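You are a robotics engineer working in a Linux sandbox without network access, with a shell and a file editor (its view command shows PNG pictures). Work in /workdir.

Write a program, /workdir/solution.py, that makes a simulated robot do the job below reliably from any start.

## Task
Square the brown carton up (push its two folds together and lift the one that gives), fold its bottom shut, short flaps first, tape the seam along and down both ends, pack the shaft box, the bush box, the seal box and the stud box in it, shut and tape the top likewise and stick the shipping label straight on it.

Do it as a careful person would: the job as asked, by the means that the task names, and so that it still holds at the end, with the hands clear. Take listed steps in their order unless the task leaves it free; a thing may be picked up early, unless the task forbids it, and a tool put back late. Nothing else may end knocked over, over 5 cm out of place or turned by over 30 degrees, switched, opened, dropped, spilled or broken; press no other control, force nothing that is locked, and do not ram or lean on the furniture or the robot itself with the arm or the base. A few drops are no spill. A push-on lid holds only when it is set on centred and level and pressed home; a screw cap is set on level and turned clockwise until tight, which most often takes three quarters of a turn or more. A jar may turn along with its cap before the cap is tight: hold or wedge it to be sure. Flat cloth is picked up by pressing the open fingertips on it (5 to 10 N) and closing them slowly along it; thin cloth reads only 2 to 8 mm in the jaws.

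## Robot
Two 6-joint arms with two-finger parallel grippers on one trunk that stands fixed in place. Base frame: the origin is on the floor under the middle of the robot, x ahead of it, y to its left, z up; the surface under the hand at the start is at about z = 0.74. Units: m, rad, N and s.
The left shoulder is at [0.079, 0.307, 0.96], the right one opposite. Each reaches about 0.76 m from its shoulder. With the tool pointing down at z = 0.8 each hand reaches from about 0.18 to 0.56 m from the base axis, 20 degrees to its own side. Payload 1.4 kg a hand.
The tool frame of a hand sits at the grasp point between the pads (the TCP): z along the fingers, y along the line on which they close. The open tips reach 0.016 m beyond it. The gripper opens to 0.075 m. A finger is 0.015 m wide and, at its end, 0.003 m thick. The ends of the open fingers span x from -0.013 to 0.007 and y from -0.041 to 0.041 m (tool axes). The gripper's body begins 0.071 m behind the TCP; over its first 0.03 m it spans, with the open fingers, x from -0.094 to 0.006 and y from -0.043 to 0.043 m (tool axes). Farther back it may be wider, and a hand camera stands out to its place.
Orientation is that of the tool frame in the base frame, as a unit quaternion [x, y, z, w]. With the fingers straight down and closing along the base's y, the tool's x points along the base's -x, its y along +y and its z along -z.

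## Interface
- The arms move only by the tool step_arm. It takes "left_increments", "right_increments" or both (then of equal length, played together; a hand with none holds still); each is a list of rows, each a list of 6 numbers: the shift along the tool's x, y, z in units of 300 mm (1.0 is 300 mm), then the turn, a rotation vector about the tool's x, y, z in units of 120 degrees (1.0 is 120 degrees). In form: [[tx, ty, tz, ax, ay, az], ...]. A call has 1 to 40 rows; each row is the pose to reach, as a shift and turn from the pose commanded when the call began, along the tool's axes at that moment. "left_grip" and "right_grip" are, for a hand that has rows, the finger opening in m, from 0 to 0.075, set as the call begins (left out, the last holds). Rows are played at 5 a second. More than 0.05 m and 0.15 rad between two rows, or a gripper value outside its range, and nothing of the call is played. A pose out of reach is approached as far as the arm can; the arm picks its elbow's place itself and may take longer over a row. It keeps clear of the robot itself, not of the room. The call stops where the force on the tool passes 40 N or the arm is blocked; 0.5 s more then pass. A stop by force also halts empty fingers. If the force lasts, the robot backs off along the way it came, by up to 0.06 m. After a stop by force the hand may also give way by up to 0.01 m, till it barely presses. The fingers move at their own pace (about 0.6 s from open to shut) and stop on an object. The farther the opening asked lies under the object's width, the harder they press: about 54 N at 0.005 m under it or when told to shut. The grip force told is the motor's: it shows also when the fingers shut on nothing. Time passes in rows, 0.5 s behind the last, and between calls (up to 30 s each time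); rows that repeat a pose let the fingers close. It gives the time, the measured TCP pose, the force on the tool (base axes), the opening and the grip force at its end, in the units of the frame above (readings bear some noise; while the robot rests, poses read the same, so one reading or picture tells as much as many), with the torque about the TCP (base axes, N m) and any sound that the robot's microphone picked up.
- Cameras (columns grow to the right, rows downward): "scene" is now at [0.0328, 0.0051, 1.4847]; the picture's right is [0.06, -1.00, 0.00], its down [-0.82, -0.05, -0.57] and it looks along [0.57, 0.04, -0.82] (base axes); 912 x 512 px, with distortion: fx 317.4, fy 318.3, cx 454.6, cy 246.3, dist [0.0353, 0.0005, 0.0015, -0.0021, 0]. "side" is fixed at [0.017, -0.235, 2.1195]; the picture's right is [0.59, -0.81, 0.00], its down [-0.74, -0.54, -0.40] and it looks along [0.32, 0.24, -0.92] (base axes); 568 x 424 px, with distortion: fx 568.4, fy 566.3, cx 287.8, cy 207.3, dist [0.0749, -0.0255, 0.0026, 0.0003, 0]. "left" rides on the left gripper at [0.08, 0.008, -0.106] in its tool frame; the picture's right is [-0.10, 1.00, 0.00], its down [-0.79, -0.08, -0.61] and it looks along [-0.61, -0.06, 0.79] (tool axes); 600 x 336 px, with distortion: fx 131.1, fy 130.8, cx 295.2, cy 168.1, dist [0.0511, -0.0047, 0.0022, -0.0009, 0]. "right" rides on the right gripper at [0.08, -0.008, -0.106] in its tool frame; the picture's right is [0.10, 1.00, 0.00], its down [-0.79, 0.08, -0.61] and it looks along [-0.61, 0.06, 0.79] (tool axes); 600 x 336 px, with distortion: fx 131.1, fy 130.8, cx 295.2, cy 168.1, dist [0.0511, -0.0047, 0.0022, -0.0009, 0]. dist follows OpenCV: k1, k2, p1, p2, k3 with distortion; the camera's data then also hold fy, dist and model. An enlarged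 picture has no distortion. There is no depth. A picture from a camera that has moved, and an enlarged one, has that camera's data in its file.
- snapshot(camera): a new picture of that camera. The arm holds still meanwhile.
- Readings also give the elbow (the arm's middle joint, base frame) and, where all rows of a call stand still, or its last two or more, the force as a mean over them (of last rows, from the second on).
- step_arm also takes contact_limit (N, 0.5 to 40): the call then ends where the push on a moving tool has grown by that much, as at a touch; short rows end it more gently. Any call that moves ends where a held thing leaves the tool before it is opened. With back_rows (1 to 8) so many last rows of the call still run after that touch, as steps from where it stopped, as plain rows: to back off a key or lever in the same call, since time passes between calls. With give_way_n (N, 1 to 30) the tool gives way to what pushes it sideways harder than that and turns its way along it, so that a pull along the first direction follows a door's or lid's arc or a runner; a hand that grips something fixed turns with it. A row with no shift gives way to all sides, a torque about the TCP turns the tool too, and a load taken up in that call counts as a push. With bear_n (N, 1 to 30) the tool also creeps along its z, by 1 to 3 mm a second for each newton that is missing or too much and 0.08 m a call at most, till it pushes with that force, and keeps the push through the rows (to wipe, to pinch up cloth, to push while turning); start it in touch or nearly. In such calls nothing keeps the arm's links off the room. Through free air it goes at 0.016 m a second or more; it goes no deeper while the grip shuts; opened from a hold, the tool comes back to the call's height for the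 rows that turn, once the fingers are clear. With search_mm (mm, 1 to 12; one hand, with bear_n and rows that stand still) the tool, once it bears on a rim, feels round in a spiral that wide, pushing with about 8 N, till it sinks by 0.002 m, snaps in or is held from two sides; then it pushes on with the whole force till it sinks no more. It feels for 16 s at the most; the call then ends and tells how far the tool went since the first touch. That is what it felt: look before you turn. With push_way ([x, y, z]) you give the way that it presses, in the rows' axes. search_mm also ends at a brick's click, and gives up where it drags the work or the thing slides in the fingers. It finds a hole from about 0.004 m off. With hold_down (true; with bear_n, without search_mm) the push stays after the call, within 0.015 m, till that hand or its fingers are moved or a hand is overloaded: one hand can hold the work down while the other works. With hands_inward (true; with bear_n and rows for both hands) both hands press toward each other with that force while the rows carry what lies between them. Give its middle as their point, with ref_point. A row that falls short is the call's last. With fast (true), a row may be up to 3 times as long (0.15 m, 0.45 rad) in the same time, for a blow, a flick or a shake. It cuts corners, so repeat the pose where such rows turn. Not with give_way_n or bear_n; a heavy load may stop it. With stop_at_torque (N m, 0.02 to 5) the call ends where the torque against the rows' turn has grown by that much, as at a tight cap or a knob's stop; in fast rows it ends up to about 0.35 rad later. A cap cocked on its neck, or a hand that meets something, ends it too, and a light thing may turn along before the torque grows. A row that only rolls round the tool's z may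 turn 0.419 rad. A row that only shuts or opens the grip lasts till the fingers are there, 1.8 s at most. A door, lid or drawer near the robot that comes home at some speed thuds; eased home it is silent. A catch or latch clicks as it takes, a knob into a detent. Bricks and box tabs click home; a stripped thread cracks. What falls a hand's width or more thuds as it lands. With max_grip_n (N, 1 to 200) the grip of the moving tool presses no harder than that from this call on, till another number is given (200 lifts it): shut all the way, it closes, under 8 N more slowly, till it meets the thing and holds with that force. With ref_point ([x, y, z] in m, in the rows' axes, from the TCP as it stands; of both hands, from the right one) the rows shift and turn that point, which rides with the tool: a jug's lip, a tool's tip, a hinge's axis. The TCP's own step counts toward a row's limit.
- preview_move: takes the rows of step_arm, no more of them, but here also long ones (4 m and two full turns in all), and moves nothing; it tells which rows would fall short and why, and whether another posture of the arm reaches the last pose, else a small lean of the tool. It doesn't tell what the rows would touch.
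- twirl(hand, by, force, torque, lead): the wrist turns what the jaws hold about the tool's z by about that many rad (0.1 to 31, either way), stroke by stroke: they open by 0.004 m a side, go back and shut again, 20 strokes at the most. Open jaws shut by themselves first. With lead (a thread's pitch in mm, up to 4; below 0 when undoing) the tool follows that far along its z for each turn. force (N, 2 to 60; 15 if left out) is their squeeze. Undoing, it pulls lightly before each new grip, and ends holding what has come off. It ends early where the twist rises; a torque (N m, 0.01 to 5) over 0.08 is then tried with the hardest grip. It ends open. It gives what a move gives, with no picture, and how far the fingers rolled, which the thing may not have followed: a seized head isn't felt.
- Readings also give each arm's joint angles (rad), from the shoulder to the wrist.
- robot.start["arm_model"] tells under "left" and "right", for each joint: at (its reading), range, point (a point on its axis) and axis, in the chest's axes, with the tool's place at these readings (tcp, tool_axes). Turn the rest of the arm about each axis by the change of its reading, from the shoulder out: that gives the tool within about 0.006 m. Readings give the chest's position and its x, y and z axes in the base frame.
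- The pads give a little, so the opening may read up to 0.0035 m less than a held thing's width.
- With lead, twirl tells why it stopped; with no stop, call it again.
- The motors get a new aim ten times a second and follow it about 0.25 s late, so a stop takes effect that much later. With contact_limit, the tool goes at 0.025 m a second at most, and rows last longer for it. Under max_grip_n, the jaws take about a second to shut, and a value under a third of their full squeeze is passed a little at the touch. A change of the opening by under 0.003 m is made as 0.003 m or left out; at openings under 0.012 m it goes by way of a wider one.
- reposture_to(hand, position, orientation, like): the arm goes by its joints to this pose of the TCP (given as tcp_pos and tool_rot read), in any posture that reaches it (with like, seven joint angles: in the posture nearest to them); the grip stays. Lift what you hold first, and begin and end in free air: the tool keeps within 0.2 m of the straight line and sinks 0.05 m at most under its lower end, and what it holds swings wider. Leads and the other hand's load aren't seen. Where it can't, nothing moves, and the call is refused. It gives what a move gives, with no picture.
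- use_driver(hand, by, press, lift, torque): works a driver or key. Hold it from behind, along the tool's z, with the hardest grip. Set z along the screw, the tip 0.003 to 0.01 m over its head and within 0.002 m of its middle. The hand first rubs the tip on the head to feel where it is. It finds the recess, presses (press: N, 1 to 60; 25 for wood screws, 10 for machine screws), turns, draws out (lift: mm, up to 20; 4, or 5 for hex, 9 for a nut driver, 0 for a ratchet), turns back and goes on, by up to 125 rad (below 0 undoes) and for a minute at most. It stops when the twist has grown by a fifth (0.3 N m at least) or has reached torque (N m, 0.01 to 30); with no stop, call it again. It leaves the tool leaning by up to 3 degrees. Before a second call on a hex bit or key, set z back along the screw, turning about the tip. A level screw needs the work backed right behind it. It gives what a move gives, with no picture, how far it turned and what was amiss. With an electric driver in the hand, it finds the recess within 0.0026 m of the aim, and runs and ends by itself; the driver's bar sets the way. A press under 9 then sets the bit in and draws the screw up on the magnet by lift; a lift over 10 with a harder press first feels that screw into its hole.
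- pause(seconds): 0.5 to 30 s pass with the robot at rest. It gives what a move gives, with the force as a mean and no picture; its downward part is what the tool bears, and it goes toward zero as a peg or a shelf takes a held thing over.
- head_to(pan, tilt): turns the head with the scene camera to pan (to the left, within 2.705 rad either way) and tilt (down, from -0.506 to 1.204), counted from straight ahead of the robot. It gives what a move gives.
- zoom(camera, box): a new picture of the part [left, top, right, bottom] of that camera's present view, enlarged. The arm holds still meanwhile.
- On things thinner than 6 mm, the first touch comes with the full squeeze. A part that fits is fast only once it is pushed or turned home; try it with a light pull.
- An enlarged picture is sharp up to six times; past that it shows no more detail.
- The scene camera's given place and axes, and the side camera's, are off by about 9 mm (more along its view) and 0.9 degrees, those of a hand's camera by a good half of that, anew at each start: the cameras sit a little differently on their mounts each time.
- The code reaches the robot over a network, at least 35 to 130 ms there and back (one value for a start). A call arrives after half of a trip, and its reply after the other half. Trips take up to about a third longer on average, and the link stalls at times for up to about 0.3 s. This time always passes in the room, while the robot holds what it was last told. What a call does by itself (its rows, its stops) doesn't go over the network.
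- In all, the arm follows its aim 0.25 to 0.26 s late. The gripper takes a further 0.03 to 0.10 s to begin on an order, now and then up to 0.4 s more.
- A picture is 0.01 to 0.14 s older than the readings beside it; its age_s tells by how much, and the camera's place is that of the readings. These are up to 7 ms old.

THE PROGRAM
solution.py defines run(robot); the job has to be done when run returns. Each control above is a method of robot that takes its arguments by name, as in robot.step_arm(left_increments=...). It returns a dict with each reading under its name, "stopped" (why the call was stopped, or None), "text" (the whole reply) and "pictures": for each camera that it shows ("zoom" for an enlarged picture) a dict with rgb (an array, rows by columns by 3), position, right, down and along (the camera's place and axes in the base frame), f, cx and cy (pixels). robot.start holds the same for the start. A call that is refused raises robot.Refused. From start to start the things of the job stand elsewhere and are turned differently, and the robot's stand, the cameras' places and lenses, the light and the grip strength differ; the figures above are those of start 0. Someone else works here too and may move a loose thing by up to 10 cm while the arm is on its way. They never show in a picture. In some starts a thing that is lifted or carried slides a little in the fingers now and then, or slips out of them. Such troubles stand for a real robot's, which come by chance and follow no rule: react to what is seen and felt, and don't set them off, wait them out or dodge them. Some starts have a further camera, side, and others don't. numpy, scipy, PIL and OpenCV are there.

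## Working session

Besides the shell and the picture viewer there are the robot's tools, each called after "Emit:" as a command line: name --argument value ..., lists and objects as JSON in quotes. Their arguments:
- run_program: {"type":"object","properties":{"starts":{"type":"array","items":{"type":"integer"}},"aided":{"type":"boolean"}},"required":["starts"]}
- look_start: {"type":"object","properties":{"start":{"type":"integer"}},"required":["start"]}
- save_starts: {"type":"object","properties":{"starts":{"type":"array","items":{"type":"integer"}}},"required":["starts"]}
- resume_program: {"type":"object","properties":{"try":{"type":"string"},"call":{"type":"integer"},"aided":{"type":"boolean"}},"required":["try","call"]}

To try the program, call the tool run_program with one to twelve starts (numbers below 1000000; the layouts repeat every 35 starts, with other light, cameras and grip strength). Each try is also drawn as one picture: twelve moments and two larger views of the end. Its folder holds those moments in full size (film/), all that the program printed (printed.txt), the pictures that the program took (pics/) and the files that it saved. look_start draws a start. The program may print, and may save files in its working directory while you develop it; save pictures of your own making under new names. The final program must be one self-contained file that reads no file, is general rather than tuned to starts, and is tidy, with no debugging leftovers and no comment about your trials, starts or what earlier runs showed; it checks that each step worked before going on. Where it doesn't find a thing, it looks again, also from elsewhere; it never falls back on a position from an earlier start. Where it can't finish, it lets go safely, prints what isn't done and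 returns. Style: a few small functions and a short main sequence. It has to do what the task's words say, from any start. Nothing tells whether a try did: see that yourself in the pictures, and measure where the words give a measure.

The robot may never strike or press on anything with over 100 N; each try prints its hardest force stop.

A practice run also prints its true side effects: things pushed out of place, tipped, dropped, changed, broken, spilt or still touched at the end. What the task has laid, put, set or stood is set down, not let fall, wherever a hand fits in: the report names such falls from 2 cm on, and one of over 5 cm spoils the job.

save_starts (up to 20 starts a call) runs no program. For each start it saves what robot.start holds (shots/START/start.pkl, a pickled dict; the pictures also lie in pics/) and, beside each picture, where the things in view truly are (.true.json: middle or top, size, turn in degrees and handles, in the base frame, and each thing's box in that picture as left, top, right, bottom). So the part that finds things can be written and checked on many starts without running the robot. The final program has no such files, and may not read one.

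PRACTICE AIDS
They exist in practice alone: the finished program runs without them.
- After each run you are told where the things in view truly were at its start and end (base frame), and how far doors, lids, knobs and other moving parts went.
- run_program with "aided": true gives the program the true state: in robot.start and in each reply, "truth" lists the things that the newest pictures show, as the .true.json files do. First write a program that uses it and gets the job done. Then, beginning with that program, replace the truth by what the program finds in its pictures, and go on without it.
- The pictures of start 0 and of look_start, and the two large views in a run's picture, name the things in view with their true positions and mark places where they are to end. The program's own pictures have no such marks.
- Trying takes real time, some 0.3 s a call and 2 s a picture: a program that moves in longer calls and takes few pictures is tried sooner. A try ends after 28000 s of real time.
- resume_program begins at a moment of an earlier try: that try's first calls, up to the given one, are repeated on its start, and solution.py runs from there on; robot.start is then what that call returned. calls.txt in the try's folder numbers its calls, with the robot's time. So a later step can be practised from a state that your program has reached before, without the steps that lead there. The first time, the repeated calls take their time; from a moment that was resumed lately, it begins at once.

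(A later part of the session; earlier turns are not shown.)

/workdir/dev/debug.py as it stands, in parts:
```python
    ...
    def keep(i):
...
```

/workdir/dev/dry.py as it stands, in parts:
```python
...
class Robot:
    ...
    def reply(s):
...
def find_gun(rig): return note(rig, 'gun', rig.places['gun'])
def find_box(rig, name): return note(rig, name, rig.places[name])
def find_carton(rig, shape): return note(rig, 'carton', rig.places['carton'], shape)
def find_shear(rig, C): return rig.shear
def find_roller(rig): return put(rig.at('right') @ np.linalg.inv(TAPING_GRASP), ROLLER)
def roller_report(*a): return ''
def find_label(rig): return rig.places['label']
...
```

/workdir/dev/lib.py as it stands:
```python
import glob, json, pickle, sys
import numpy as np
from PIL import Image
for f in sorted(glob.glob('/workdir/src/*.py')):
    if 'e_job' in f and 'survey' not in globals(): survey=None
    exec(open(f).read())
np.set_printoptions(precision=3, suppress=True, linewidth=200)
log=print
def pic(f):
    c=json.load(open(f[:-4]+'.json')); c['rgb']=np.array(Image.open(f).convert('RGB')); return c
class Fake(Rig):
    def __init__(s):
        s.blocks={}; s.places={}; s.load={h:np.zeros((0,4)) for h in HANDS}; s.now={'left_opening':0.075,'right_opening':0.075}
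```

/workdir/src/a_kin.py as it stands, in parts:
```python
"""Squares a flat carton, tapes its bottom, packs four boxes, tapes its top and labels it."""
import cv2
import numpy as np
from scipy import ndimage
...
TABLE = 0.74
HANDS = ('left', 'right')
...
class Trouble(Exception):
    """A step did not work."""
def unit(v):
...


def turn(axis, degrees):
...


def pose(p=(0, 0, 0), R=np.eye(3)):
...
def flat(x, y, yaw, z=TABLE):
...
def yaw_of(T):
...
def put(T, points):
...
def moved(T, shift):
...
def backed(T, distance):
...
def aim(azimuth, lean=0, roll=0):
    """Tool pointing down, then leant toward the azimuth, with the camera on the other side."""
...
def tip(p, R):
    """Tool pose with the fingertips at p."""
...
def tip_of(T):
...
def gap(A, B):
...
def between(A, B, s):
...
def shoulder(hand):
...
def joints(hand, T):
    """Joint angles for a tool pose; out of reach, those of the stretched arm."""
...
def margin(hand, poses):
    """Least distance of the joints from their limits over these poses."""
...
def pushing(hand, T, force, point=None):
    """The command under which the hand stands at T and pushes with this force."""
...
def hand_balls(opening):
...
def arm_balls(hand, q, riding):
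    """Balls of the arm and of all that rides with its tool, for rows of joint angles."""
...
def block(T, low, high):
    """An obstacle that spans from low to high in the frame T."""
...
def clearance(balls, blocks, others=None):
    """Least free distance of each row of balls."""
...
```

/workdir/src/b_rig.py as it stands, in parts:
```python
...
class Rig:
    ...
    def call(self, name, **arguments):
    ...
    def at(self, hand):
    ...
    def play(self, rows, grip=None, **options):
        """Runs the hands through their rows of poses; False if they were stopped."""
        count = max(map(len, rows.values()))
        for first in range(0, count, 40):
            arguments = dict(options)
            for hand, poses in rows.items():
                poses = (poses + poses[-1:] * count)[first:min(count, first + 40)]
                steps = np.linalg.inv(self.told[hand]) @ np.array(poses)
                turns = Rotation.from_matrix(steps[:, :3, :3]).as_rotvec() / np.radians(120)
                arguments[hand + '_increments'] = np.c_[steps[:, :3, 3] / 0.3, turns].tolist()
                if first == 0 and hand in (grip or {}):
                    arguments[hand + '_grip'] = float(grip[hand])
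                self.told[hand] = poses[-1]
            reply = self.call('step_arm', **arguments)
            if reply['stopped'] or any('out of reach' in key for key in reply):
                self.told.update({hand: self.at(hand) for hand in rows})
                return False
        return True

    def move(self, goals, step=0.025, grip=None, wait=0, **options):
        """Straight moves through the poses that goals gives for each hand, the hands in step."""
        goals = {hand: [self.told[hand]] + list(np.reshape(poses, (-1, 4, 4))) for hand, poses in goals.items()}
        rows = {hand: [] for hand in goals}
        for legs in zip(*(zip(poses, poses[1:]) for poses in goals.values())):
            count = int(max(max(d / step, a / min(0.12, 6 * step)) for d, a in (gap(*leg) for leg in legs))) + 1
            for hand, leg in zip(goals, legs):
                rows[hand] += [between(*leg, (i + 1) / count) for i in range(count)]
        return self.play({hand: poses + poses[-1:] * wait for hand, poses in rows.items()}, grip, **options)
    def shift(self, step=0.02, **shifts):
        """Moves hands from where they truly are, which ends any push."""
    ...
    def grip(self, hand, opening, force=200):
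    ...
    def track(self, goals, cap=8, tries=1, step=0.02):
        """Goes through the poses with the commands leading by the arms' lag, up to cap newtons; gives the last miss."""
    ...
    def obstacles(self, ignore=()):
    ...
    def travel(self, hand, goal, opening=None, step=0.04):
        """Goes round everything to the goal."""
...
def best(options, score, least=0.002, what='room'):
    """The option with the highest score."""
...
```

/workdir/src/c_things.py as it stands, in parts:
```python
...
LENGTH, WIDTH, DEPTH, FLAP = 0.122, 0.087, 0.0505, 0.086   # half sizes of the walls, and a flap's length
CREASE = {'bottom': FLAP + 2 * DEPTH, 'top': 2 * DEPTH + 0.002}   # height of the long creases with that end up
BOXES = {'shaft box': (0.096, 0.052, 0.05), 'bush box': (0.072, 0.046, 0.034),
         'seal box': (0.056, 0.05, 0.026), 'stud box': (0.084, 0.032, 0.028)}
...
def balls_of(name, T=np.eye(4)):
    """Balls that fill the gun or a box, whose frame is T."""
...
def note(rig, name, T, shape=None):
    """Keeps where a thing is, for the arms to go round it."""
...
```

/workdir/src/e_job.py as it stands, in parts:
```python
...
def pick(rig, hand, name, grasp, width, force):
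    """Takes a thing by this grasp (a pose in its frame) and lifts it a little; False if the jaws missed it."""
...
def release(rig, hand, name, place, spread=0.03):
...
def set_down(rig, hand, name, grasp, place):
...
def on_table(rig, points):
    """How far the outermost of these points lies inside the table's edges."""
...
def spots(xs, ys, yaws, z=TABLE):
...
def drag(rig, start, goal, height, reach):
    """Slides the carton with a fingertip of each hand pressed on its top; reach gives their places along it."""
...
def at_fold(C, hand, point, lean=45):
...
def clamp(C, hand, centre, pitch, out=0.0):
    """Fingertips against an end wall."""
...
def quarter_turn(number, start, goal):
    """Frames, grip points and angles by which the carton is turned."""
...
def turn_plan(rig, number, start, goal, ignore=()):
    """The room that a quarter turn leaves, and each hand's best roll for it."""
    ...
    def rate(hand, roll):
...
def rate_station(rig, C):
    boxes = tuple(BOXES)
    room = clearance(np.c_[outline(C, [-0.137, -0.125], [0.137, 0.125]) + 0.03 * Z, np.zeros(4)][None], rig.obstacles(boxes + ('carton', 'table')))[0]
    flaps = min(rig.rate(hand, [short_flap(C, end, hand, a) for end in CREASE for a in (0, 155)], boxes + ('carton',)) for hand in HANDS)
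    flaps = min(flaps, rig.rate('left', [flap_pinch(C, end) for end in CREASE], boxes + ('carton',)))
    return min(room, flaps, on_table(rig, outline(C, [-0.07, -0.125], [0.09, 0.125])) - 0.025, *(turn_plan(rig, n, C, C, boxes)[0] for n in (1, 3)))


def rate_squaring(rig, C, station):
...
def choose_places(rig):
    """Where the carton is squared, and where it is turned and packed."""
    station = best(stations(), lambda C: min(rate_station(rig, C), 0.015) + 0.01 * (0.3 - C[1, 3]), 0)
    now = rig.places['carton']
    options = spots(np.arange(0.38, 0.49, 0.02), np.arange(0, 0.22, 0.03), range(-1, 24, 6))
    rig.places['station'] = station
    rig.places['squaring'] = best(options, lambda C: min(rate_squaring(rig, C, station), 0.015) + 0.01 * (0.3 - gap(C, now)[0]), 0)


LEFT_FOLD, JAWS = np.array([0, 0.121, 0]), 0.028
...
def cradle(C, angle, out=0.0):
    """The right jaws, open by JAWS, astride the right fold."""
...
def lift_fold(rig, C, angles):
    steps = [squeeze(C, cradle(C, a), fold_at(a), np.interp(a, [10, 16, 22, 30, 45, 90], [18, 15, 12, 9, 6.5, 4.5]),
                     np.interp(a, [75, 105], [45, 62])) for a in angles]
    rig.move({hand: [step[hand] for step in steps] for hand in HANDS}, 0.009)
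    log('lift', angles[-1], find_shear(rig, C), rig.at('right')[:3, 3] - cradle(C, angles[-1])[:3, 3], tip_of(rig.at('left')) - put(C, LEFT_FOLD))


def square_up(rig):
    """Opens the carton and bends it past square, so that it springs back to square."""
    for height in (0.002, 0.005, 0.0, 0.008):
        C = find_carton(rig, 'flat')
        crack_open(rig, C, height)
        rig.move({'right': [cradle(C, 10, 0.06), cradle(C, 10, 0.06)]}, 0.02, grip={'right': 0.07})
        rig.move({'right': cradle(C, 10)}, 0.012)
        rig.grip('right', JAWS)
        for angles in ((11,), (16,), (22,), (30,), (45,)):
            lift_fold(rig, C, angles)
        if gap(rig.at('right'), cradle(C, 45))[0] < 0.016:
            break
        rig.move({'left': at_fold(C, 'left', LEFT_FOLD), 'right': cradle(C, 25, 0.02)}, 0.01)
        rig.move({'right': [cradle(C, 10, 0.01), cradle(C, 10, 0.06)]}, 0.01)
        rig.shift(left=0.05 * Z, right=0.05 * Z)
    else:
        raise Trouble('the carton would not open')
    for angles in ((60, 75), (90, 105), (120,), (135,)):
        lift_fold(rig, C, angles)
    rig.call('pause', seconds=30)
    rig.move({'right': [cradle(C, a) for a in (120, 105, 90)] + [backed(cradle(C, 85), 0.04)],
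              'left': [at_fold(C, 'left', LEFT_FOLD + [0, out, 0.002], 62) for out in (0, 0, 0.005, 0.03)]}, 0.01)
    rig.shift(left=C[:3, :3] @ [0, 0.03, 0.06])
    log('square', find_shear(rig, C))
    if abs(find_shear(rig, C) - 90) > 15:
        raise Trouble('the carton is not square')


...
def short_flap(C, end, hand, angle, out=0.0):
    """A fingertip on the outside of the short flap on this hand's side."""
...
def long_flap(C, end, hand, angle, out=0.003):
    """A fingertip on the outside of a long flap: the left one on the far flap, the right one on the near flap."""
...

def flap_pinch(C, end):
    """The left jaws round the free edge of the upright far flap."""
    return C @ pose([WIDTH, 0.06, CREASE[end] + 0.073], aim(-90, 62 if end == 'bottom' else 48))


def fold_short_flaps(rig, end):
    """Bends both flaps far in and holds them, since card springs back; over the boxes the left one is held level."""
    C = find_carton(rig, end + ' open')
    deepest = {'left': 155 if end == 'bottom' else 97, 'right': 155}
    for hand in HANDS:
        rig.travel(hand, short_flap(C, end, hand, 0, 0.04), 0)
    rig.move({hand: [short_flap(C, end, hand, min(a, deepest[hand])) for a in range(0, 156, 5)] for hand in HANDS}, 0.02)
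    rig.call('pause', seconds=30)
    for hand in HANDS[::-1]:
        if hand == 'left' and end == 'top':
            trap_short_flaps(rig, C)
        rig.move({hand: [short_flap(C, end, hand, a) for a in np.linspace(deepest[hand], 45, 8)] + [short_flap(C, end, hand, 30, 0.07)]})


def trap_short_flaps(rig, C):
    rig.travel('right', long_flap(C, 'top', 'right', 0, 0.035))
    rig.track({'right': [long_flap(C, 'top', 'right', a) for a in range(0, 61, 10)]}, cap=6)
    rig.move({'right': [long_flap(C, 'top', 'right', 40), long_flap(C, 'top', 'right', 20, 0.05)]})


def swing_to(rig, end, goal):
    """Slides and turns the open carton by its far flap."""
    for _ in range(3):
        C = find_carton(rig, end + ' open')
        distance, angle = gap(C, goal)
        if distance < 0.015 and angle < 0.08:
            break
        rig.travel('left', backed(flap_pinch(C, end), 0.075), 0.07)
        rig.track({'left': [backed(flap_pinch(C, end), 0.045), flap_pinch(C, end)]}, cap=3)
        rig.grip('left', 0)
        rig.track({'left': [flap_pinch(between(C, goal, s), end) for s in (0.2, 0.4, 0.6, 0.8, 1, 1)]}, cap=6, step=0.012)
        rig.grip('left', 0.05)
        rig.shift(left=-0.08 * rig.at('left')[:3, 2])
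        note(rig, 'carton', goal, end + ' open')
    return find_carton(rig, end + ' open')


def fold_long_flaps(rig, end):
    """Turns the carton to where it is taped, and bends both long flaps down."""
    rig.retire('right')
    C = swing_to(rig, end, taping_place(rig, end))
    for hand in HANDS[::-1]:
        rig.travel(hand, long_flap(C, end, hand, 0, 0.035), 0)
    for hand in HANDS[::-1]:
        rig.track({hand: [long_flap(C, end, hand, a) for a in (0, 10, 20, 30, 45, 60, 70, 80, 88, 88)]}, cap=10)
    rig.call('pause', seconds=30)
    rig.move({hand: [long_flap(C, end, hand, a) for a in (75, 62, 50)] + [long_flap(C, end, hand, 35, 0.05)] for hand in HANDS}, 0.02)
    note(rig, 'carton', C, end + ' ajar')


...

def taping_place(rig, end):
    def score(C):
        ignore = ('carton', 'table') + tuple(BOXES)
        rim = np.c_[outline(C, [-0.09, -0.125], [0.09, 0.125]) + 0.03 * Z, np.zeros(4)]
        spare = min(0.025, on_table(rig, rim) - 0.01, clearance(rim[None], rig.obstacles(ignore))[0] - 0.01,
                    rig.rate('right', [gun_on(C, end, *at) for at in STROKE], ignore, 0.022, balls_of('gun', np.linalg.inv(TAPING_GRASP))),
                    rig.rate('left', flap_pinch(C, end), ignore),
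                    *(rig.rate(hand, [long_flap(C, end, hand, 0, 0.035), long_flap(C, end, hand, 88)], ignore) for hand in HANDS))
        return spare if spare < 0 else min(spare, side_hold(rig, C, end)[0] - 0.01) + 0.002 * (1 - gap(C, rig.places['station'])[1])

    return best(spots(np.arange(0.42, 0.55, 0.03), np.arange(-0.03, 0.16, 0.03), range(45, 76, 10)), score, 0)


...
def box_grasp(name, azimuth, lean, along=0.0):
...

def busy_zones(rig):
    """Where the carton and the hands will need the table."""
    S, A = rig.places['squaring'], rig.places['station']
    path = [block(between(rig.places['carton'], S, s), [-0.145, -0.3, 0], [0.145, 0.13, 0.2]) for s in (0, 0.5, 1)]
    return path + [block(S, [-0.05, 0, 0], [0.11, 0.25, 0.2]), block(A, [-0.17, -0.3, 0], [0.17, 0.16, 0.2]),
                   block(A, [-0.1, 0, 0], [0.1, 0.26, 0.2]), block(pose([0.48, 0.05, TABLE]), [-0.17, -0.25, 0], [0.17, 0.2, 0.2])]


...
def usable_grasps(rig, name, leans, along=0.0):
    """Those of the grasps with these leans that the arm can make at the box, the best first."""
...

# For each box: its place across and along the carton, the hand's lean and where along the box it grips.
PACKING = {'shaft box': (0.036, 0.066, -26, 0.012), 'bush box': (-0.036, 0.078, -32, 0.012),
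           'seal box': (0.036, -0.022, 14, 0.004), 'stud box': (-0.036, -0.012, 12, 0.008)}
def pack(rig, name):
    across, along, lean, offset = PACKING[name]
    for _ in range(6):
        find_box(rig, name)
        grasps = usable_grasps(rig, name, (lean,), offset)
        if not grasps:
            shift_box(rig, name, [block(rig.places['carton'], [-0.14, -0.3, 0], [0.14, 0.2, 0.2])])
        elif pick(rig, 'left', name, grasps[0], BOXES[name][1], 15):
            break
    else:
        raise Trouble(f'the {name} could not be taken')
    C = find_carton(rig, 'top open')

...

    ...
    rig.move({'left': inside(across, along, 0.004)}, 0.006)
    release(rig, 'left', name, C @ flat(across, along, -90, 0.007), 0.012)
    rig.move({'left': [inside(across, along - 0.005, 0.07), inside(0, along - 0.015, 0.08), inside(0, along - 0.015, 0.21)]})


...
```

```bash
cd /workdir && python3 - <<'EOF'
import re
s=open('src/b_rig.py').read()
s=s.replace('''            reply = self.call('step_arm', **arguments)
            if reply['stopped'] or any('out of reach' in key for key in reply):
                self.told.update({hand: self.at(hand) for hand in rows})
                return False
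        return True

    def move(self, goals, step=0.025, grip=None, wait=0, **options):
        """Straight moves through the poses that goals gives for each hand, the hands in step."""''','''            reply = self.call('step_arm', **arguments)
            if reply['stopped'] or any('out of reach' in key for key in reply):
                self.told.update({hand: self.at(hand) for hand in rows})
                row = re.search(r'row (\\d+)', reply['stopped'] or '')
                self.rest = {hand: (poses + poses[-1:] * count)[first + int(row[1]) - 1 if row else count - 1:count] for hand, poses in rows.items()}
                return False
        return True

    def insist(self, goals, step):
        """A move that goes on where a stop has cut it short, as card that slips along the fingers does."""
        return self.move(goals, step) or any(self.move(self.rest, 1.5 * step) for _ in range(3))

    def move(self, goals, step=0.025, grip=None, wait=0, **options):
        """Straight moves through the poses that goals gives for each hand, the hands in step."""''')
open('src/b_rig.py','w').write(s)
s=open('src/a_kin.py').read()
s=s.replace("import cv2\n","import re\n\nimport cv2\n")
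open('src/a_kin.py','w').write(s)

s=open('src/e_job.py').read()
s=s.replace('''    rig.move({hand: [step[hand] for step in steps] for hand in HANDS}, 0.009)
''','''    rig.insist({hand: [step[hand] for step in steps] for hand in HANDS}, 0.009)
''')
s=s.replace('''        if gap(rig.at('right'), cradle(C, 45))[0] < 0.016:
            break
''','''        if find_shear(rig, C) > 25:
            break
''')
s=s.replace('''        rig.move({'left': at_fold(C, 'left', LEFT_FOLD), 'right': cradle(C, 25, 0.02)}, 0.01)
        rig.move({'right': [cradle(C, 10, 0.01), cradle(C, 10, 0.06)]}, 0.01)
''','''        rig.insist({'left': [at_fold(C, 'left', LEFT_FOLD)] * 3, 'right': [cradle(C, 25, 0.02), cradle(C, 10, 0.01), cradle(C, 10, 0.06)]}, 0.01)
''')
s=s.replace("(120,), (135,)):","(120,), (130,)):")
s=s.replace('''    rig.move({'right': [cradle(C, a) for a in (120, 105, 90)] + [backed(cradle(C, 85), 0.04)],
              'left': [at_fold(C, 'left', LEFT_FOLD + [0, out, 0.002], 62) for out in (0, 0, 0.005, 0.03)]}, 0.01)
''','''    rig.insist({'right': [cradle(C, a) for a in (120, 105, 90)] + [backed(cradle(C, 85), 0.04)]}, 0.012)
    rig.insist({'left': at_fold(C, 'left', LEFT_FOLD + [0, 0.03, 0.004], 62)}, 0.012)
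''')
# flaps
a=s.index('def flap_pinch('); b=s.index('def fold_long_flaps(')
s=s[:a]+'''def fold_short_flaps(rig, end):
    """Bends both flaps far in and holds them, since card springs back; over the boxes the left one is held level."""
    C = find_carton(rig, end + ' open')
    deepest = {'left': 155 if end == 'bottom' else 97, 'right': 155}

    def let_go(*hands):
        rig.insist({hand: [short_flap(C, end, hand, a) for a in np.linspace(deepest[hand], 45, 8)] + [short_flap(C, end, hand, 30, 0.07)]
                    for hand in hands}, 0.025)

    for hand in HANDS:
        rig.travel(hand, short_flap(C, end, hand, 0, 0.04), 0)
    rig.insist({hand: [short_flap(C, end, hand, min(a, deepest[hand])) for a in range(0, 156, 5)] for hand in HANDS}, 0.02)
    rig.call('pause', seconds=30)
    if end == 'bottom':
        return let_go(*HANDS)
    let_go('right')
    rig.travel('right', long_flap(C, end, 'right', 0, 0.035))
    rig.track({'right': [long_flap(C, end, 'right', a) for a in range(0, 61, 10)]}, cap=6)
    rig.move({'right': [long_flap(C, end, 'right', 40), long_flap(C, end, 'right', 20, 0.05)]})
    let_go('left')


def swing_poses(start, goal, end):
    """The left jaws round the far flap's edge on the way from start to goal, and the margin that the joints keep."""
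    options = [[between(start, goal, s) @ pose([WIDTH, along, CREASE[end] + 0.072 + 0.004 * (lean > 70)], aim(-90, lean)) for s in np.linspace(0, 1, 6)]
               for along, lean in ((0.06, 50), (0.06, 62), (0.03, 62), (0.03, 68), (0.02, 75))]
    return max(((min(0.15, margin('left', poses + [moved(poses[k], 0.04 * Z) for k in (0, -1)])), poses) for poses in options), key=lambda pair: pair[0])


def swing_to(rig, end, goal):
    """Slides and turns the open carton by its far flap."""
    for _ in range(3):
        C = find_carton(rig, end + ' open')
        distance, angle = gap(C, goal)
        if distance < 0.015 and angle < 0.08:
            return C
        poses = swing_poses(C, goal, end)[1]
        rig.travel('left', moved(poses[0], 0.04 * Z), 0.07)
        rig.track({'left': [moved(poses[0], 0.025 * Z), poses[0]]}, cap=3)
        rig.grip('left', 0)
        rig.track({'left': poses[1:] + poses[-1:]}, cap=6, step=0.012)
        rig.grip('left', 0.05)
        rig.shift(left=0.045 * Z)
        note(rig, 'carton', goal, end + ' open')
    return find_carton(rig, end + ' open')


'''+s[b:]
s=s.replace('''    flaps = min(flaps, rig.rate('left', [flap_pinch(C, end) for end in CREASE], boxes + ('carton',)))
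''','''    flaps = min(flaps, 0.1 * swing_poses(C, C, 'bottom')[0])
''')
s=s.replace("""                    rig.rate('left', flap_pinch(C, end), ignore),
""","""                    0.2 * swing_poses(C, C, end)[0],
""")
s=s.replace("C = swing_to(rig, end, taping_place(rig, end))","C = swing_to(rig, end, rig.places[end + ' taping'])")
s=s.replace('''    rig.places['station'] = station
''','''    rig.places.update({'station': station, **{end + ' taping': taping_place(rig, end, station) for end in CREASE}})
''')
s=s.replace("def taping_place(rig, end):","def taping_place(rig, end, station):").replace("gap(C, rig.places['station'])[1])","gap(C, station)[1])")
s=s.replace("        ignore = ('carton', 'table') + tuple(BOXES)\n        rim","        ignore = ('carton', 'table', 'gun') + tuple(BOXES)\n        rim")
# boxes
a=s.index('def busy_zones('); b=s.index('# For each box: its place')
s=s[:a]+'''def work_space(rig):
    """The blocks that the carton will sweep and the balls of the left hand, as far as they come near the table."""
    F, S, A, T = (rig.places[name] for name in ('carton', 'squaring', 'station', 'bottom taping'))
    blocks = [block(between(F, S, s), [-0.145, -0.3, 0], [0.145, 0.135, 0.2]) for s in (0, 0.5, 1)]
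    blocks += [block(between(A, T, s), [-0.115, -0.15, 0], [0.115, 0.15, 0.2]) for s in (0, 0.5, 1)]
    blocks += [block(S, [-0.145, 0, 0], [0.145, 0.19, 0.2]), block(A, [-0.16, -0.15, 0], [0.16, 0.15, 0.2])]
    poses = [at_fold(S, 'left', LEFT_FOLD + out * Y, lean) for out in (0, 0.03) for lean in (45, 62)]
    for number, start in ((1, S), (2, A), (3, A)):
        roll = turn_plan(rig, number, start, A, tuple(BOXES))[1].get('left', -60)
        poses += [clamp(C, 'left', p, a + roll, 0.01) for C, p, a in quarter_turn(number, start, A)]
    balls = arm_balls('left', np.array([joints('left', T) for T in poses]), hand_balls(0.04)).reshape(-1, 4) + [0, 0, 0, 0.015]
    return blocks, balls[balls[:, 2] - balls[:, 3] < TABLE + 0.05]


def stands_clear(name, place, space):
    return clearance(balls_of(name, place)[None], *space)[0]


def box_grasps(rig, name, place, leans=(0, 15, -15, 30, 45), along=0.0, least=0.003):
    """Those of the grasps with these leans that the arm can make at this place of the box, the best first."""
    grasps = [pose(R=turn(Z, flip)) @ box_grasp(name, 0, lean, along) for lean in leans for flip in (0, 180)]
    opening = min(0.075, BOXES[name][1] + 0.03)
    rated = [(rig.rate('left', [moved(place @ G, up * Z) for up in (0.005, 0.075)], (name,), opening), G) for G in grasps]
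    return [G for spare, G in sorted(rated, key=lambda pair: -min(pair[0], 0.008)) if spare > least]


def packing_grasps(rig, name, place, least=0.003):
    return box_grasps(rig, name, place, PACKING[name][2:3], PACKING[name][3], least)


def is_free(rig, name, place, room):
    balls = balls_of(name, moved(place, 0.005 * Z))
    return on_table(rig, balls) > 0.02 and clearance(balls[None], rig.obstacles((name, 'table')))[0] > room


def carry_box(rig, name, space):
    """Takes a box to the nearest free place outside the space, lying so that it can be packed from there."""
    B = rig.places[name]
    grasps = box_grasps(rig, name, B)
    places = spots(np.arange(0.2, 0.56, 0.025), np.arange(0.25, 0.74, 0.025), (0, -30, 30, -60, -90))
    for place in sorted(places, key=lambda T: gap(T, B)[0]) if grasps else ():
        if stands_clear(name, place, space) > 0.006 and is_free(rig, name, place, 0.025) and packing_grasps(rig, name, place, 0.007):
            for G in grasps:
                P = place @ pose(R=turn(Z, 180 * (G[0, 0] > 0)))
                if rig.rate('left', [moved(P @ G, up * Z) for up in (0.005, 0.075)], (name,), 0.075) > 0.004:
                    if pick(rig, 'left', name, G, BOXES[name][1], 15):
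                        set_down(rig, 'left', name, G, P)
                    return True
    return False


def slide_box(rig, name, place, T):
    """Slides a box to the place with the fingertips, whose pose is T, on its top."""
    end = place @ np.linalg.inv(rig.places[name]) @ T
    rig.travel('left', moved(T, 0.03 * Z), 0.022)
    rig.track({'left': moved(T, 0.012 * Z)}, cap=3, tries=2)
    rig.move({'left': [T, pushing('left', T, -4 * Z), pushing('left', end, 2 * unit(tip_of(end) - tip_of(T)) - 4 * Z)]}, 0.008)
    rig.shift(left=0.05 * Z)


def pull_box(rig, name, space):
    """Slides a box that the jaws cannot take to where they can, or else out of the space."""
    B = rig.places[name]
    away = unit((B[:3, 3] - shoulder('left')) * [1, 1, 0])
    azimuth = np.degrees(np.arctan2(away[1], away[0]))
    top = put(B, BOXES[name][2] * Z) + 0.005 * away
    T = best([tip(top, aim(azimuth, lean)) for lean in range(20, 71, 5)], lambda T: min(0.012, rig.rate('left', moved(T, 0.03 * Z), (name,), 0.022)), 0)
    places = [pose(B[:3, 3] - distance * turn(Z, way) @ away, turn(Z, twist) @ B[:3, :3])
              for distance in (0.04, 0.07, 0.1, 0.14) for twist in (0, -25, 25) for way in (0, -25, 25, -50, 50, -80, 80)]
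    places = [P for P in places if all(is_free(rig, name, between(B, P, s), 0.012 * s - 0.004) for s in (0.3, 0.6, 1))
              and rig.rate('left', moved(P @ np.linalg.inv(B) @ T, 0.01 * Z), (name,), 0.022) > 0.004]
    for serves in (lambda P: stands_clear(name, P, space) > 0.01 and packing_grasps(rig, name, P, 0.008),
                   lambda P: box_grasps(rig, name, P, least=0.008),
                   lambda P: stands_clear(name, P, space) > 0.015 > stands_clear(name, B, space)):
        place = next(filter(serves, places), None)
        if place is not None:
            slide_box(rig, name, place, T)
            return True
    return False


def shift_box(rig, name, space):
    """Moves a box out of the space and within reach, or else a neighbour that hinders this."""
    if carry_box(rig, name, space) or pull_box(rig, name, space):
        return
    B = rig.places[name]
    around = space[0] + [block(flat(*B[:2, 3], 0), [-0.19, -0.1, 0], [0.1, 0.1, 0.1])], space[1]
    neighbours = [other for other in BOXES if other != name and other in rig.blocks and stands_clear(other, rig.places[other], (around[0][-1:], None)) < 0]
    if not any(way(rig, other, around) for way in (carry_box, pull_box) for other in neighbours):
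        raise Trouble(f'the {name} cannot be moved')


def clear_table(rig):
    """Moves the boxes out of the way and slides the flat carton to where it can be squared."""
    choose_places(rig)
    space = work_space(rig)
    for _ in range(12):
        in_the_way = [name for name in BOXES if stands_clear(name, find_box(rig, name), space) < -0.004]
        if not in_the_way:
            break
        shift_box(rig, min(in_the_way, key=lambda name: (not box_grasps(rig, name, rig.places[name]), rig.places[name][0, 3])), space)
    else:
        raise Trouble('the boxes could not be moved out of the way')
    for _ in range(4):
        C = find_carton(rig, 'flat')
        if rate_squaring(rig, C, rig.places['station']) > 0.003 and gap(C, rig.places['squaring'])[0] < 0.025:
            return
        drag(rig, C, rig.places['squaring'], 0.01, (0.04, -0.2))
    raise Trouble('the flat carton could not be slid into place')


'''+s[b:]
s=s.replace('''        find_box(rig, name)
        grasps = usable_grasps(rig, name, (lean,), offset)
        if not grasps:
            shift_box(rig, name, [block(rig.places['carton'], [-0.14, -0.3, 0], [0.14, 0.2, 0.2])])
''','''        grasps = packing_grasps(rig, name, find_box(rig, name))
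        if not grasps:
            shift_box(rig, name, ([block(rig.places['carton'], [-0.11, -0.3, 0], [0.11, 0.16, 0.2])], None))
''')
s=s.replace('''    release(rig, 'left', name, C @ flat(across, along, -90, 0.007), 0.012)
''','''    release(rig, 'left', name, C @ flat(across, along, -90, 0.007), 0.012)
    del rig.blocks[name]
''')
open('src/e_job.py','w').write(s)
EOF
(python3 dev/dry.py 0 17 0 1 3 > /tmp/d1.txt 2>&1 &) ; timeout 500 python3 dev/dry.py 0 17 6 15 23; sleep 5; cat /tmp/d1.txt
```

```text
6 t 502 cpu 14 {'gun': 3, 'shaf': 2, 'seal': 1, 'drag': 2} (0.44,0.03,5) (0.48,0.03,4) FAIL 9 a place is out of reach @travel<pack<<lambda><<module> r stud box -0.007 set_down<ready_gun; r stud box -0.007 release<set_down; l body -0.003 hold_down<tape; l body -0.003 tape<<module>
15 t 501 cpu 13 {'gun': 3, 'seal': 1, 'drag': 2, 'shaf': 2} (0.38,0.18,17) (0.39,0.12,17) FAIL 9 a place is out of reach @travel<pack<<lambda><<module> l body -0.003 hold_down<tape; l body -0.003 tape<<module>
23 t 481 cpu 17 {'gun': 3, 'drag': 2, 'slid': 1, 'shaf': 1} (0.40,0.15,17) (0.39,0.03,-1) FAIL 9 a place is out of reach @travel<pack<<lambda><<module> 
0 t 199 cpu 9 {'gun': 2, 'stud': 1, 'seal': 1, 'drag': 1} (0.38,0.18,17) (0.42,0.12,15) FAIL 5 a place is out of reach @travel<fold_short_flaps<<lambda> 
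1 t 510 cpu 15 {'gun': 3, 'stud': 1, 'drag': 2, 'shaf': 2} (0.46,0.03,5) (0.48,0.00,0) FAIL 9 a place is out of reach @travel<pack<<lambda><<module> 
3 t 310 cpu 9 {'gun': 3, 'stud': 1, 'drag': 1} (0.42,0.06,11) (0.48,0.00,0) FAIL 7 a place is out of reach @travel<pick<take_gun r joint3 -0.200 set_down<park_gun; r joint3 -0.169 travel<drag
```

```bash
cd /workdir && cat > /tmp/t3.py <<'EOF'
exec(open('/workdir/dev/lib.py').read())
r=Fake(); r.blocks['table']=[block(pose(), [0.15, -1, 0.6], [1.2, 1, TABLE])]
def walls(C,top=0.189):
    return [block(C,[s*0.084-0.003+s*0.003,-0.125,0],[s*0.084+0.003+s*0.003,0.125,top]) for s in (1,-1)]+[block(C,[-0.09,s*0.119-0.003+s*0.003,0],[0.09,s*0.119+0.003+s*0.003,top]) for s in (1,-1)]
# room of the hand inside the carton for lean/offset
for name,across,along in (('shaft box',0.036,-0.062),('bush box',-0.036,-0.074),('seal box',0.036,0.02),('stud box',-0.036,0.012)):
    a=BOXES[name][0]
    print(name)
    for off in (-(a/2-0.02),0,(a/2-0.02)):
        out=[]
        for lean in (-20,-12,-5,0,10,20,30,40):
            C=flat(0.42,0.15,0); T=C@flat(across,along,-90,0.007)@box_grasp(name,0,lean,off)
            b=arm_balls('left',joints('left',T),hand_balls(BOXES[name][1]+0.012))
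            out.append(f'{lean}:{clearance(b,walls(C)[2:])[0]*1000:.0f}/{clearance(b,walls(C)[:2])[0]*1000:.0f}')
        print('  ',round(off,3),*out)
EOF
python3 /tmp/t3.py
```

```text
shaft box
   -0.028 -20:-31/0 -12:-29/0 -5:-17/-0 0:-10/0 10:6/-0 20:8/0 30:-5/0 40:-13/0
   0 -20:-13/-0 -12:-27/0 -5:-32/0 0:-19/0 10:-18/0 20:-5/0 30:14/0 40:15/0
   0.028 -20:-16/2 -12:-15/0 -5:-13/0 0:-23/0 10:-25/0 20:-7/0 30:-14/0 40:4/-0
bush box
   -0.016 -20:-17/3 -12:-31/3 -5:-35/3 0:-20/3 10:-18/3 20:-1/3 30:18/3 40:11/3
   0 -20:-10/3 -12:-15/3 -5:-31/3 0:-33/3 10:-9/3 20:-17/3 30:2/3 40:20/3
   0.016 -20:-14/3 -12:-15/3 -5:-15/3 0:-28/3 10:-25/3 20:-7/3 30:-14/3 40:4/3
seal box
   -0.008 -20:11/1 -12:9/1 -5:-7/1 0:-18/1 10:-6/1 20:-9/1 30:-10/1 40:-20/1
   0 -20:3/1 -12:17/1 -5:1/1 0:-10/1 10:-14/1 20:-7/1 30:-3/1 40:-12/1
   0.008 -20:-5/1 -12:15/1 -5:9/1 0:-2/1 10:-22/1 20:-6/1 30:-11/1 40:-7/1
stud box
   -0.022 -20:15/4 -12:3/4 -5:-13/4 0:-20/4 10:-4/4 20:-3/4 30:-8/4 40:-26/4
   0 -20:-5/4 -12:15/4 -5:9/4 0:-2/4 10:-22/4 20:-6/4 30:-11/4 40:-7/4
   0.022 -20:-27/4 -12:-7/4 -5:7/4 0:14/4 10:0/4 20:-16/4 30:-15/4 40:-7/4
```

```bash
cd /workdir && cat > /tmp/t3.py <<'EOF'
exec(open('/workdir/dev/lib.py').read())
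r=Fake(); r.blocks['table']=[block(pose(), [0.15, -1, 0.6], [1.2, 1, TABLE])]
PK={'shaft box':(0.036,-0.064,32,-0.004),'bush box':(-0.036,-0.076,32,-0.012),'seal box':(0.036,0.02,-10,0.004),'stud box':(-0.036,0.01,-5,0.014)}
def pk(C):
    return min(r.rate('left',[C@flat(x,y,-90,z)@box_grasp(n,0,lean,off) for x,y,z in ((0,al+0.01*(lean>0),0.2),(ac,al,0.007),(ac,al,0.07))],(),0.05) for n,(ac,al,lean,off) in PK.items())
def sf(C,hand,end='top'):
    return r.rate(hand,[short_flap(C,end,hand,a,o) for a,o in ((0,0.03),(30,0.06),(70,0),(97,0),(155 if hand=='left' or end=='bottom' else 97,0))])
for yaw in (-15,0,15,30,45):
    print('yaw',yaw,' pack / short L / short R / turn3')
    for x in (0.36,0.39,0.42,0.45,0.48):
        f=lambda v: f'{v*1000:3.0f}' if v>-0.5 else '  -'
        print(' ',x,*[f'{y:.2f}:{f(pk(flat(x,y,yaw)))}{f(sf(flat(x,y,yaw),"left"))}{f(sf(flat(x,y,yaw),"right"))}{f(turn_plan(r,3,flat(0.45,0,0),flat(x,y,yaw))[0])} |' for y in (0,0.04,0.08,0.12,0.16,0.2)])
EOF
python3 /tmp/t3.py
```

```text
yaw -15  pack / short L / short R / turn3
  0.36 0.00:  - 34 69  - | 0.04:  3 19 70  - | 0.08: 11  5 74  - | 0.12: 11  - 81  - | 0.16: 11  - 90  - | 0.20: 11  - 91  - |
  0.39 0.00:  - 27 80  - | 0.04:  - 17 81  - | 0.08:  7  6 85  - | 0.12: 11  - 91  - | 0.16: 11  - 91  - | 0.20: 11  - 82  - |
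  0.42 0.00:  - 18 85  - | 0.04:  -  9 91  - | 0.08:  -  - 91  - | 0.12:  9  - 91  - | 0.16: 11  - 89  - | 0.20: 11  - 66  - |
  0.45 0.00:  -  7 84  - | 0.04:  -  - 89  - | 0.08:  -  - 91  - | 0.12:  1  - 91  - | 0.16: 10  - 72  - | 0.20: 10  - 45  - |
  0.48 0.00:  -  - 84  - | 0.04:  -  - 88  - | 0.08:  -  - 91  - | 0.12:  -  - 74  - | 0.16:  -  - 51  - | 0.20:  0  - 11  - |
yaw 0  pack / short L / short R / turn3
  0.36 0.00:  - 40 71  4 | 0.04:  - 40 79  - | 0.08:  5 35 83  - | 0.12: 11 17 87  - | 0.16: 11  1 91  - | 0.20: 11  - 81  - |
  0.39 0.00:  - 40 67  5 | 0.04:  - 40 78  4 | 0.08:  - 36 82  3 | 0.12:  7 20 86  - | 0.16: 11  5 87  - | 0.20: 11  - 64  - |
  0.42 0.00:  - 40 62 10 | 0.04:  - 40 73  4 | 0.08:  - 37 81  4 | 0.12:  0 22 84  - | 0.16:  8  8 69  - | 0.20: 11  - 42  - |
  0.45 0.00:  - 40 56 11 | 0.04:  - 40 66  4 | 0.08:  - 33 74  4 | 0.12:  - 21 70  - | 0.16:  0  9 47  - | 0.20:  8  -  2  - |
  0.48 0.00:  - 40 49 11 | 0.04:  - 38 58  4 | 0.08:  - 27 66  4 | 0.12:  - 15 45  - | 0.16:  -  2  8  - | 0.20:  -  -  -  - |
yaw 15  pack / short L / short R / turn3
  0.36 0.00:  - 40 34  - | 0.04:  - 40 45  - | 0.08:  - 40 54  4 | 0.12:  6 40 61  4 | 0.16: 11 28 67  4 | 0.20: 11 10 54  4 |
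  0.39 0.00:  - 40 27  - | 0.04:  - 40 37  - | 0.08:  - 40 45  4 | 0.12:  1 40 52  4 | 0.16:  7 34 56  8 | 0.20: 11 17 27  3 |
  0.42 0.00:  - 40 18  - | 0.04:  - 40 27  - | 0.08:  - 40 34  4 | 0.12:  - 40 40  4 | 0.16:  1 39 32  4 | 0.20:  7 23  -  2 |
  0.45 0.00:  - 40  7  - | 0.04:  - 40 14  - | 0.08:  - 40 21  4 | 0.12:  - 40 25  4 | 0.16:  - 40  -  4 | 0.20:  - 28  -  3 |
  0.48 0.00:  - 40  -  - | 0.04:  - 40  -  2 | 0.08:  - 40  -  4 | 0.12:  - 40  -  6 | 0.16:  - 40  -  4 | 0.20:  - 30  -  4 |
yaw 30  pack / short L / short R / turn3
  0.36 0.00:  - 40  -  - | 0.04:  - 40  0  - | 0.08:  - 40  5  - | 0.12:  2 40  8  - | 0.16:  8 40  7-39 | 0.20: 11 40  --34 |
  0.39 0.00:  - 40  -  - | 0.04:  - 40  -  - | 0.08:  - 40  -  - | 0.12:  - 40  -  - | 0.16:  2 40  --10 | 0.20:  7 40  --10 |
  0.42 0.00:  - 40  -  - | 0.04:  - 40  -  - | 0.08:  - 40  -  - | 0.12:  - 40  -  - | 0.16:  - 40  -  - | 0.20:  1 40  -  4 |
  0.45 0.00:  - 40  -  - | 0.04:  - 40  -  - | 0.08:  - 40  -  - | 0.12:  - 40  -  - | 0.16:  - 40  -  - | 0.20:  - 40  -  - |
  0.48 0.00:  - 40  -  - | 0.04:  - 40  -  - | 0.08:  - 40  -  - | 0.12:  - 40  -  - | 0.16:  - 40  -  - | 0.20:  - 40  -  - |
yaw 45  pack / short L / short R / turn3
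  0.36 0.00:  - 22  -  - | 0.04:  - 22  -  - | 0.08:  - 22  -  - | 0.12:  - 22  -  - | 0.16:  5 22  -  - | 0.20:  9 23  -  - |
  0.39 0.00:  - 23  -  - | 0.04:  - 23  -  - | 0.08:  - 23  -  - | 0.12:  - 23  -  - | 0.16:  - 23  -  - | 0.20:  3 24  -  - |
  0.42 0.00:  - 38  -  - | 0.04:  - 38  -  - | 0.08:  - 38  -  - | 0.12:  - 38  -  - | 0.16:  - 38  -  - | 0.20:  - 39  -  - |
  0.45 0.00:  - 40  -  - | 0.04:  - 40  -  - | 0.08:  - 40  -  - | 0.12:  - 40  -  - | 0.16:  - 40  -  - | 0.20:  - 40  -  - |
  0.48 0.00:  - 40  -  - | 0.04:  - 40  -  - | 0.08:  - 40  -  - | 0.12:  - 40  -  - | 0.16:  - 40  -  - | 0.20:  - 40  -  - |
```

```bash
cd /workdir && cat > /tmp/t3.py <<'EOF'
exec(open('/workdir/dev/lib.py').read())
r=Fake(); r.blocks['table']=[block(pose(), [0.15, -1, 0.6], [1.2, 1, TABLE])]
PK={'shaft box':(0.034,-0.064,32,-0.004),'bush box':(-0.036,-0.076,32,-0.012),'seal box':(0.034,0.02,-8,0.006),'stud box':(-0.036,0.01,-5,0.014)}
def P(C,n,x,y,z,side=0,pitch=0):
    ac,al,lean,off=PK[n]; return C@pose([x,y,z],turn(Y,-side)@turn(X,-pitch)@turn(Z,-90))@box_grasp(n,0,lean,off)
f=lambda v: f'{v*100:3.0f}' if v>-0.0 else '  -'
for C in (flat(0.48,0,0),flat(0.45,0,0),flat(0.42,0,0),flat(0.45,0.06,9),flat(0.42,0.12,12),flat(0.45,0.12,10),flat(0.48,0.12,10),flat(0.42,0.08,5)):
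    print(C[:2,3],round(yaw_of(C)))
    for n,(ac,al,lean,off) in PK.items():
        print('  ',n,'bottom by side',*[f(margin('left',P(C,n,ac,al,0.007,s))) for s in (0,8,15,22)],'| z .1',*[f(margin('left',P(C,n,0,al,0.1,s))) for s in (0,8,15,22)],'| entry',*[f(margin('left',P(C,n,-0.01,al+0.02*(lean>0),0.2,s,p))) for p in (0,20) for s in (0,8,15,22)])
EOF
python3 /tmp/t3.py
```

```text
[0.48 0.  ] 0
   shaft box bottom by side  16  58  81 100 | z .1  33  67  88 106 | entry   -  43  69  88  74  84  91  97
   bush box bottom by side  82 102 115 112 | z .1  35  67  87 104 | entry   -  46  71  91  77  85  92  98
   seal box bottom by side   -   -   5  44 | z .1   -   -  25  51 | entry   -   -   -  10   -  16  41  62
   stud box bottom by side   -  45  68  85 | z .1   -   -  17  50 | entry   -   -   -   1   -  16  43  64
[0.45 0.  ] 0
   shaft box bottom by side  53  81  99 115 | z .1  61  86 104 113 | entry  32  57  76  93  79  87  93 100
   bush box bottom by side 100 114 110 107 | z .1  63  86 103 113 | entry  38  62  80  97  80  88  94 101
   seal box bottom by side   -   2  43  66 | z .1   -  16  39  58 | entry   -   -   -  21   -  28  48  67
   stud box bottom by side  36  59  76  91 | z .1   -  12  40  59 | entry   -   -   -  22   -  30  50  69
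[0.42 0.  ] 0
   shaft box bottom by side  76  98 114 113 | z .1  78  98 111 108 | entry  45  65  81  97  81  89  96 104
   bush box bottom by side 113 109 105 101 | z .1  82 101 111 108 | entry  50  69  85 101  82  90  97 104
   seal box bottom by side   -  42  65  83 | z .1   1  28  46  62 | entry   -   -   8  27  14  36  53  70
   stud box bottom by side  47  66  81  94 | z .1   -  28  47  64 | entry   -   -   8  28  15  38  56  72
[0.45 0.06] 9
   shaft box bottom by side  85 106 121 121 | z .1  82 101 117 121 | entry  49  68  83  98  82  90  97 105
   bush box bottom by side 115 123 115 106 | z .1  86 104 120 122 | entry  54  72  87 102  83  91  98 106
   seal box bottom by side  18  50  69  86 | z .1  10  32  49  64 | entry   -   -  12  29  19  39  55  71
   stud box bottom by side  51  69  83  97 | z .1   9  33  50  66 | entry   -   -  13  30  20  41  58  73
[0.42 0.12] 12
   shaft box bottom by side 110 119 110  98 | z .1  93 111 110  98 | entry  58  74  88 102  78  86  94  86
   bush box bottom by side 110  97  87  78 | z .1  98 115 110  99 | entry  63  79  93 107  80  88  95  86
   seal box bottom by side  55  74  90 105 | z .1  35  51  65  78 | entry   -  16  30  42  32  48  62  76
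   stud box bottom by side  71  87 100 112 | z .1  36  53  67  80 | entry   -  17  31  44  34  51  65  79
[0.45 0.12] 10
   shaft box bottom by side 102 115 114 111 | z .1  84 103 119 109 | entry  50  68  84 100  75  82  88  95
   bush box bottom by side 111 109  98  88 | z .1  88 107 119 110 | entry  55  73  89 104  76  83  89  96
   seal box bottom by side  44  67  85 102 | z .1  27  47  62  78 | entry   -  11  27  43  25  44  60  76
   stud box bottom by side  65  83  97 112 | z .1  28  48  64  79 | entry   -  12  29  44  26  46  62  78
[0.48 0.12] 10
   shaft box bottom by side  82 105 112 110 | z .1  75  97 114 114 | entry  41  63  80  97  74  81  87  93
   bush box bottom by side 110 119 111 100 | z .1  80 100 116 114 | entry  46  67  84 101  75  82  88  94
   seal box bottom by side  26  56  77  96 | z .1  16  39  57  74 | entry   -   1  21  39  16  38  56  73
   stud box bottom by side  56  76  92 107 | z .1  15  40  58  75 | entry   -   0  22  40  17  40  58  75
[0.42 0.08] 5
   shaft box bottom by side 107 118 117 108 | z .1  87 106 119 106 | entry  53  71  86 101  77  84  91  94
   bush box bottom by side 112 106  95  85 | z .1  92 110 119 107 | entry  58  75  90 105  78  85  92  94
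   seal box bottom by side  47  68  86 103 | z .1  29  48  63  77 | entry   -  12  28  42  27  45  61  76
   stud box bottom by side  67  83  97 106 | z .1  30  49  64  79 | entry   -  13  29  44  29  48  63  78
```

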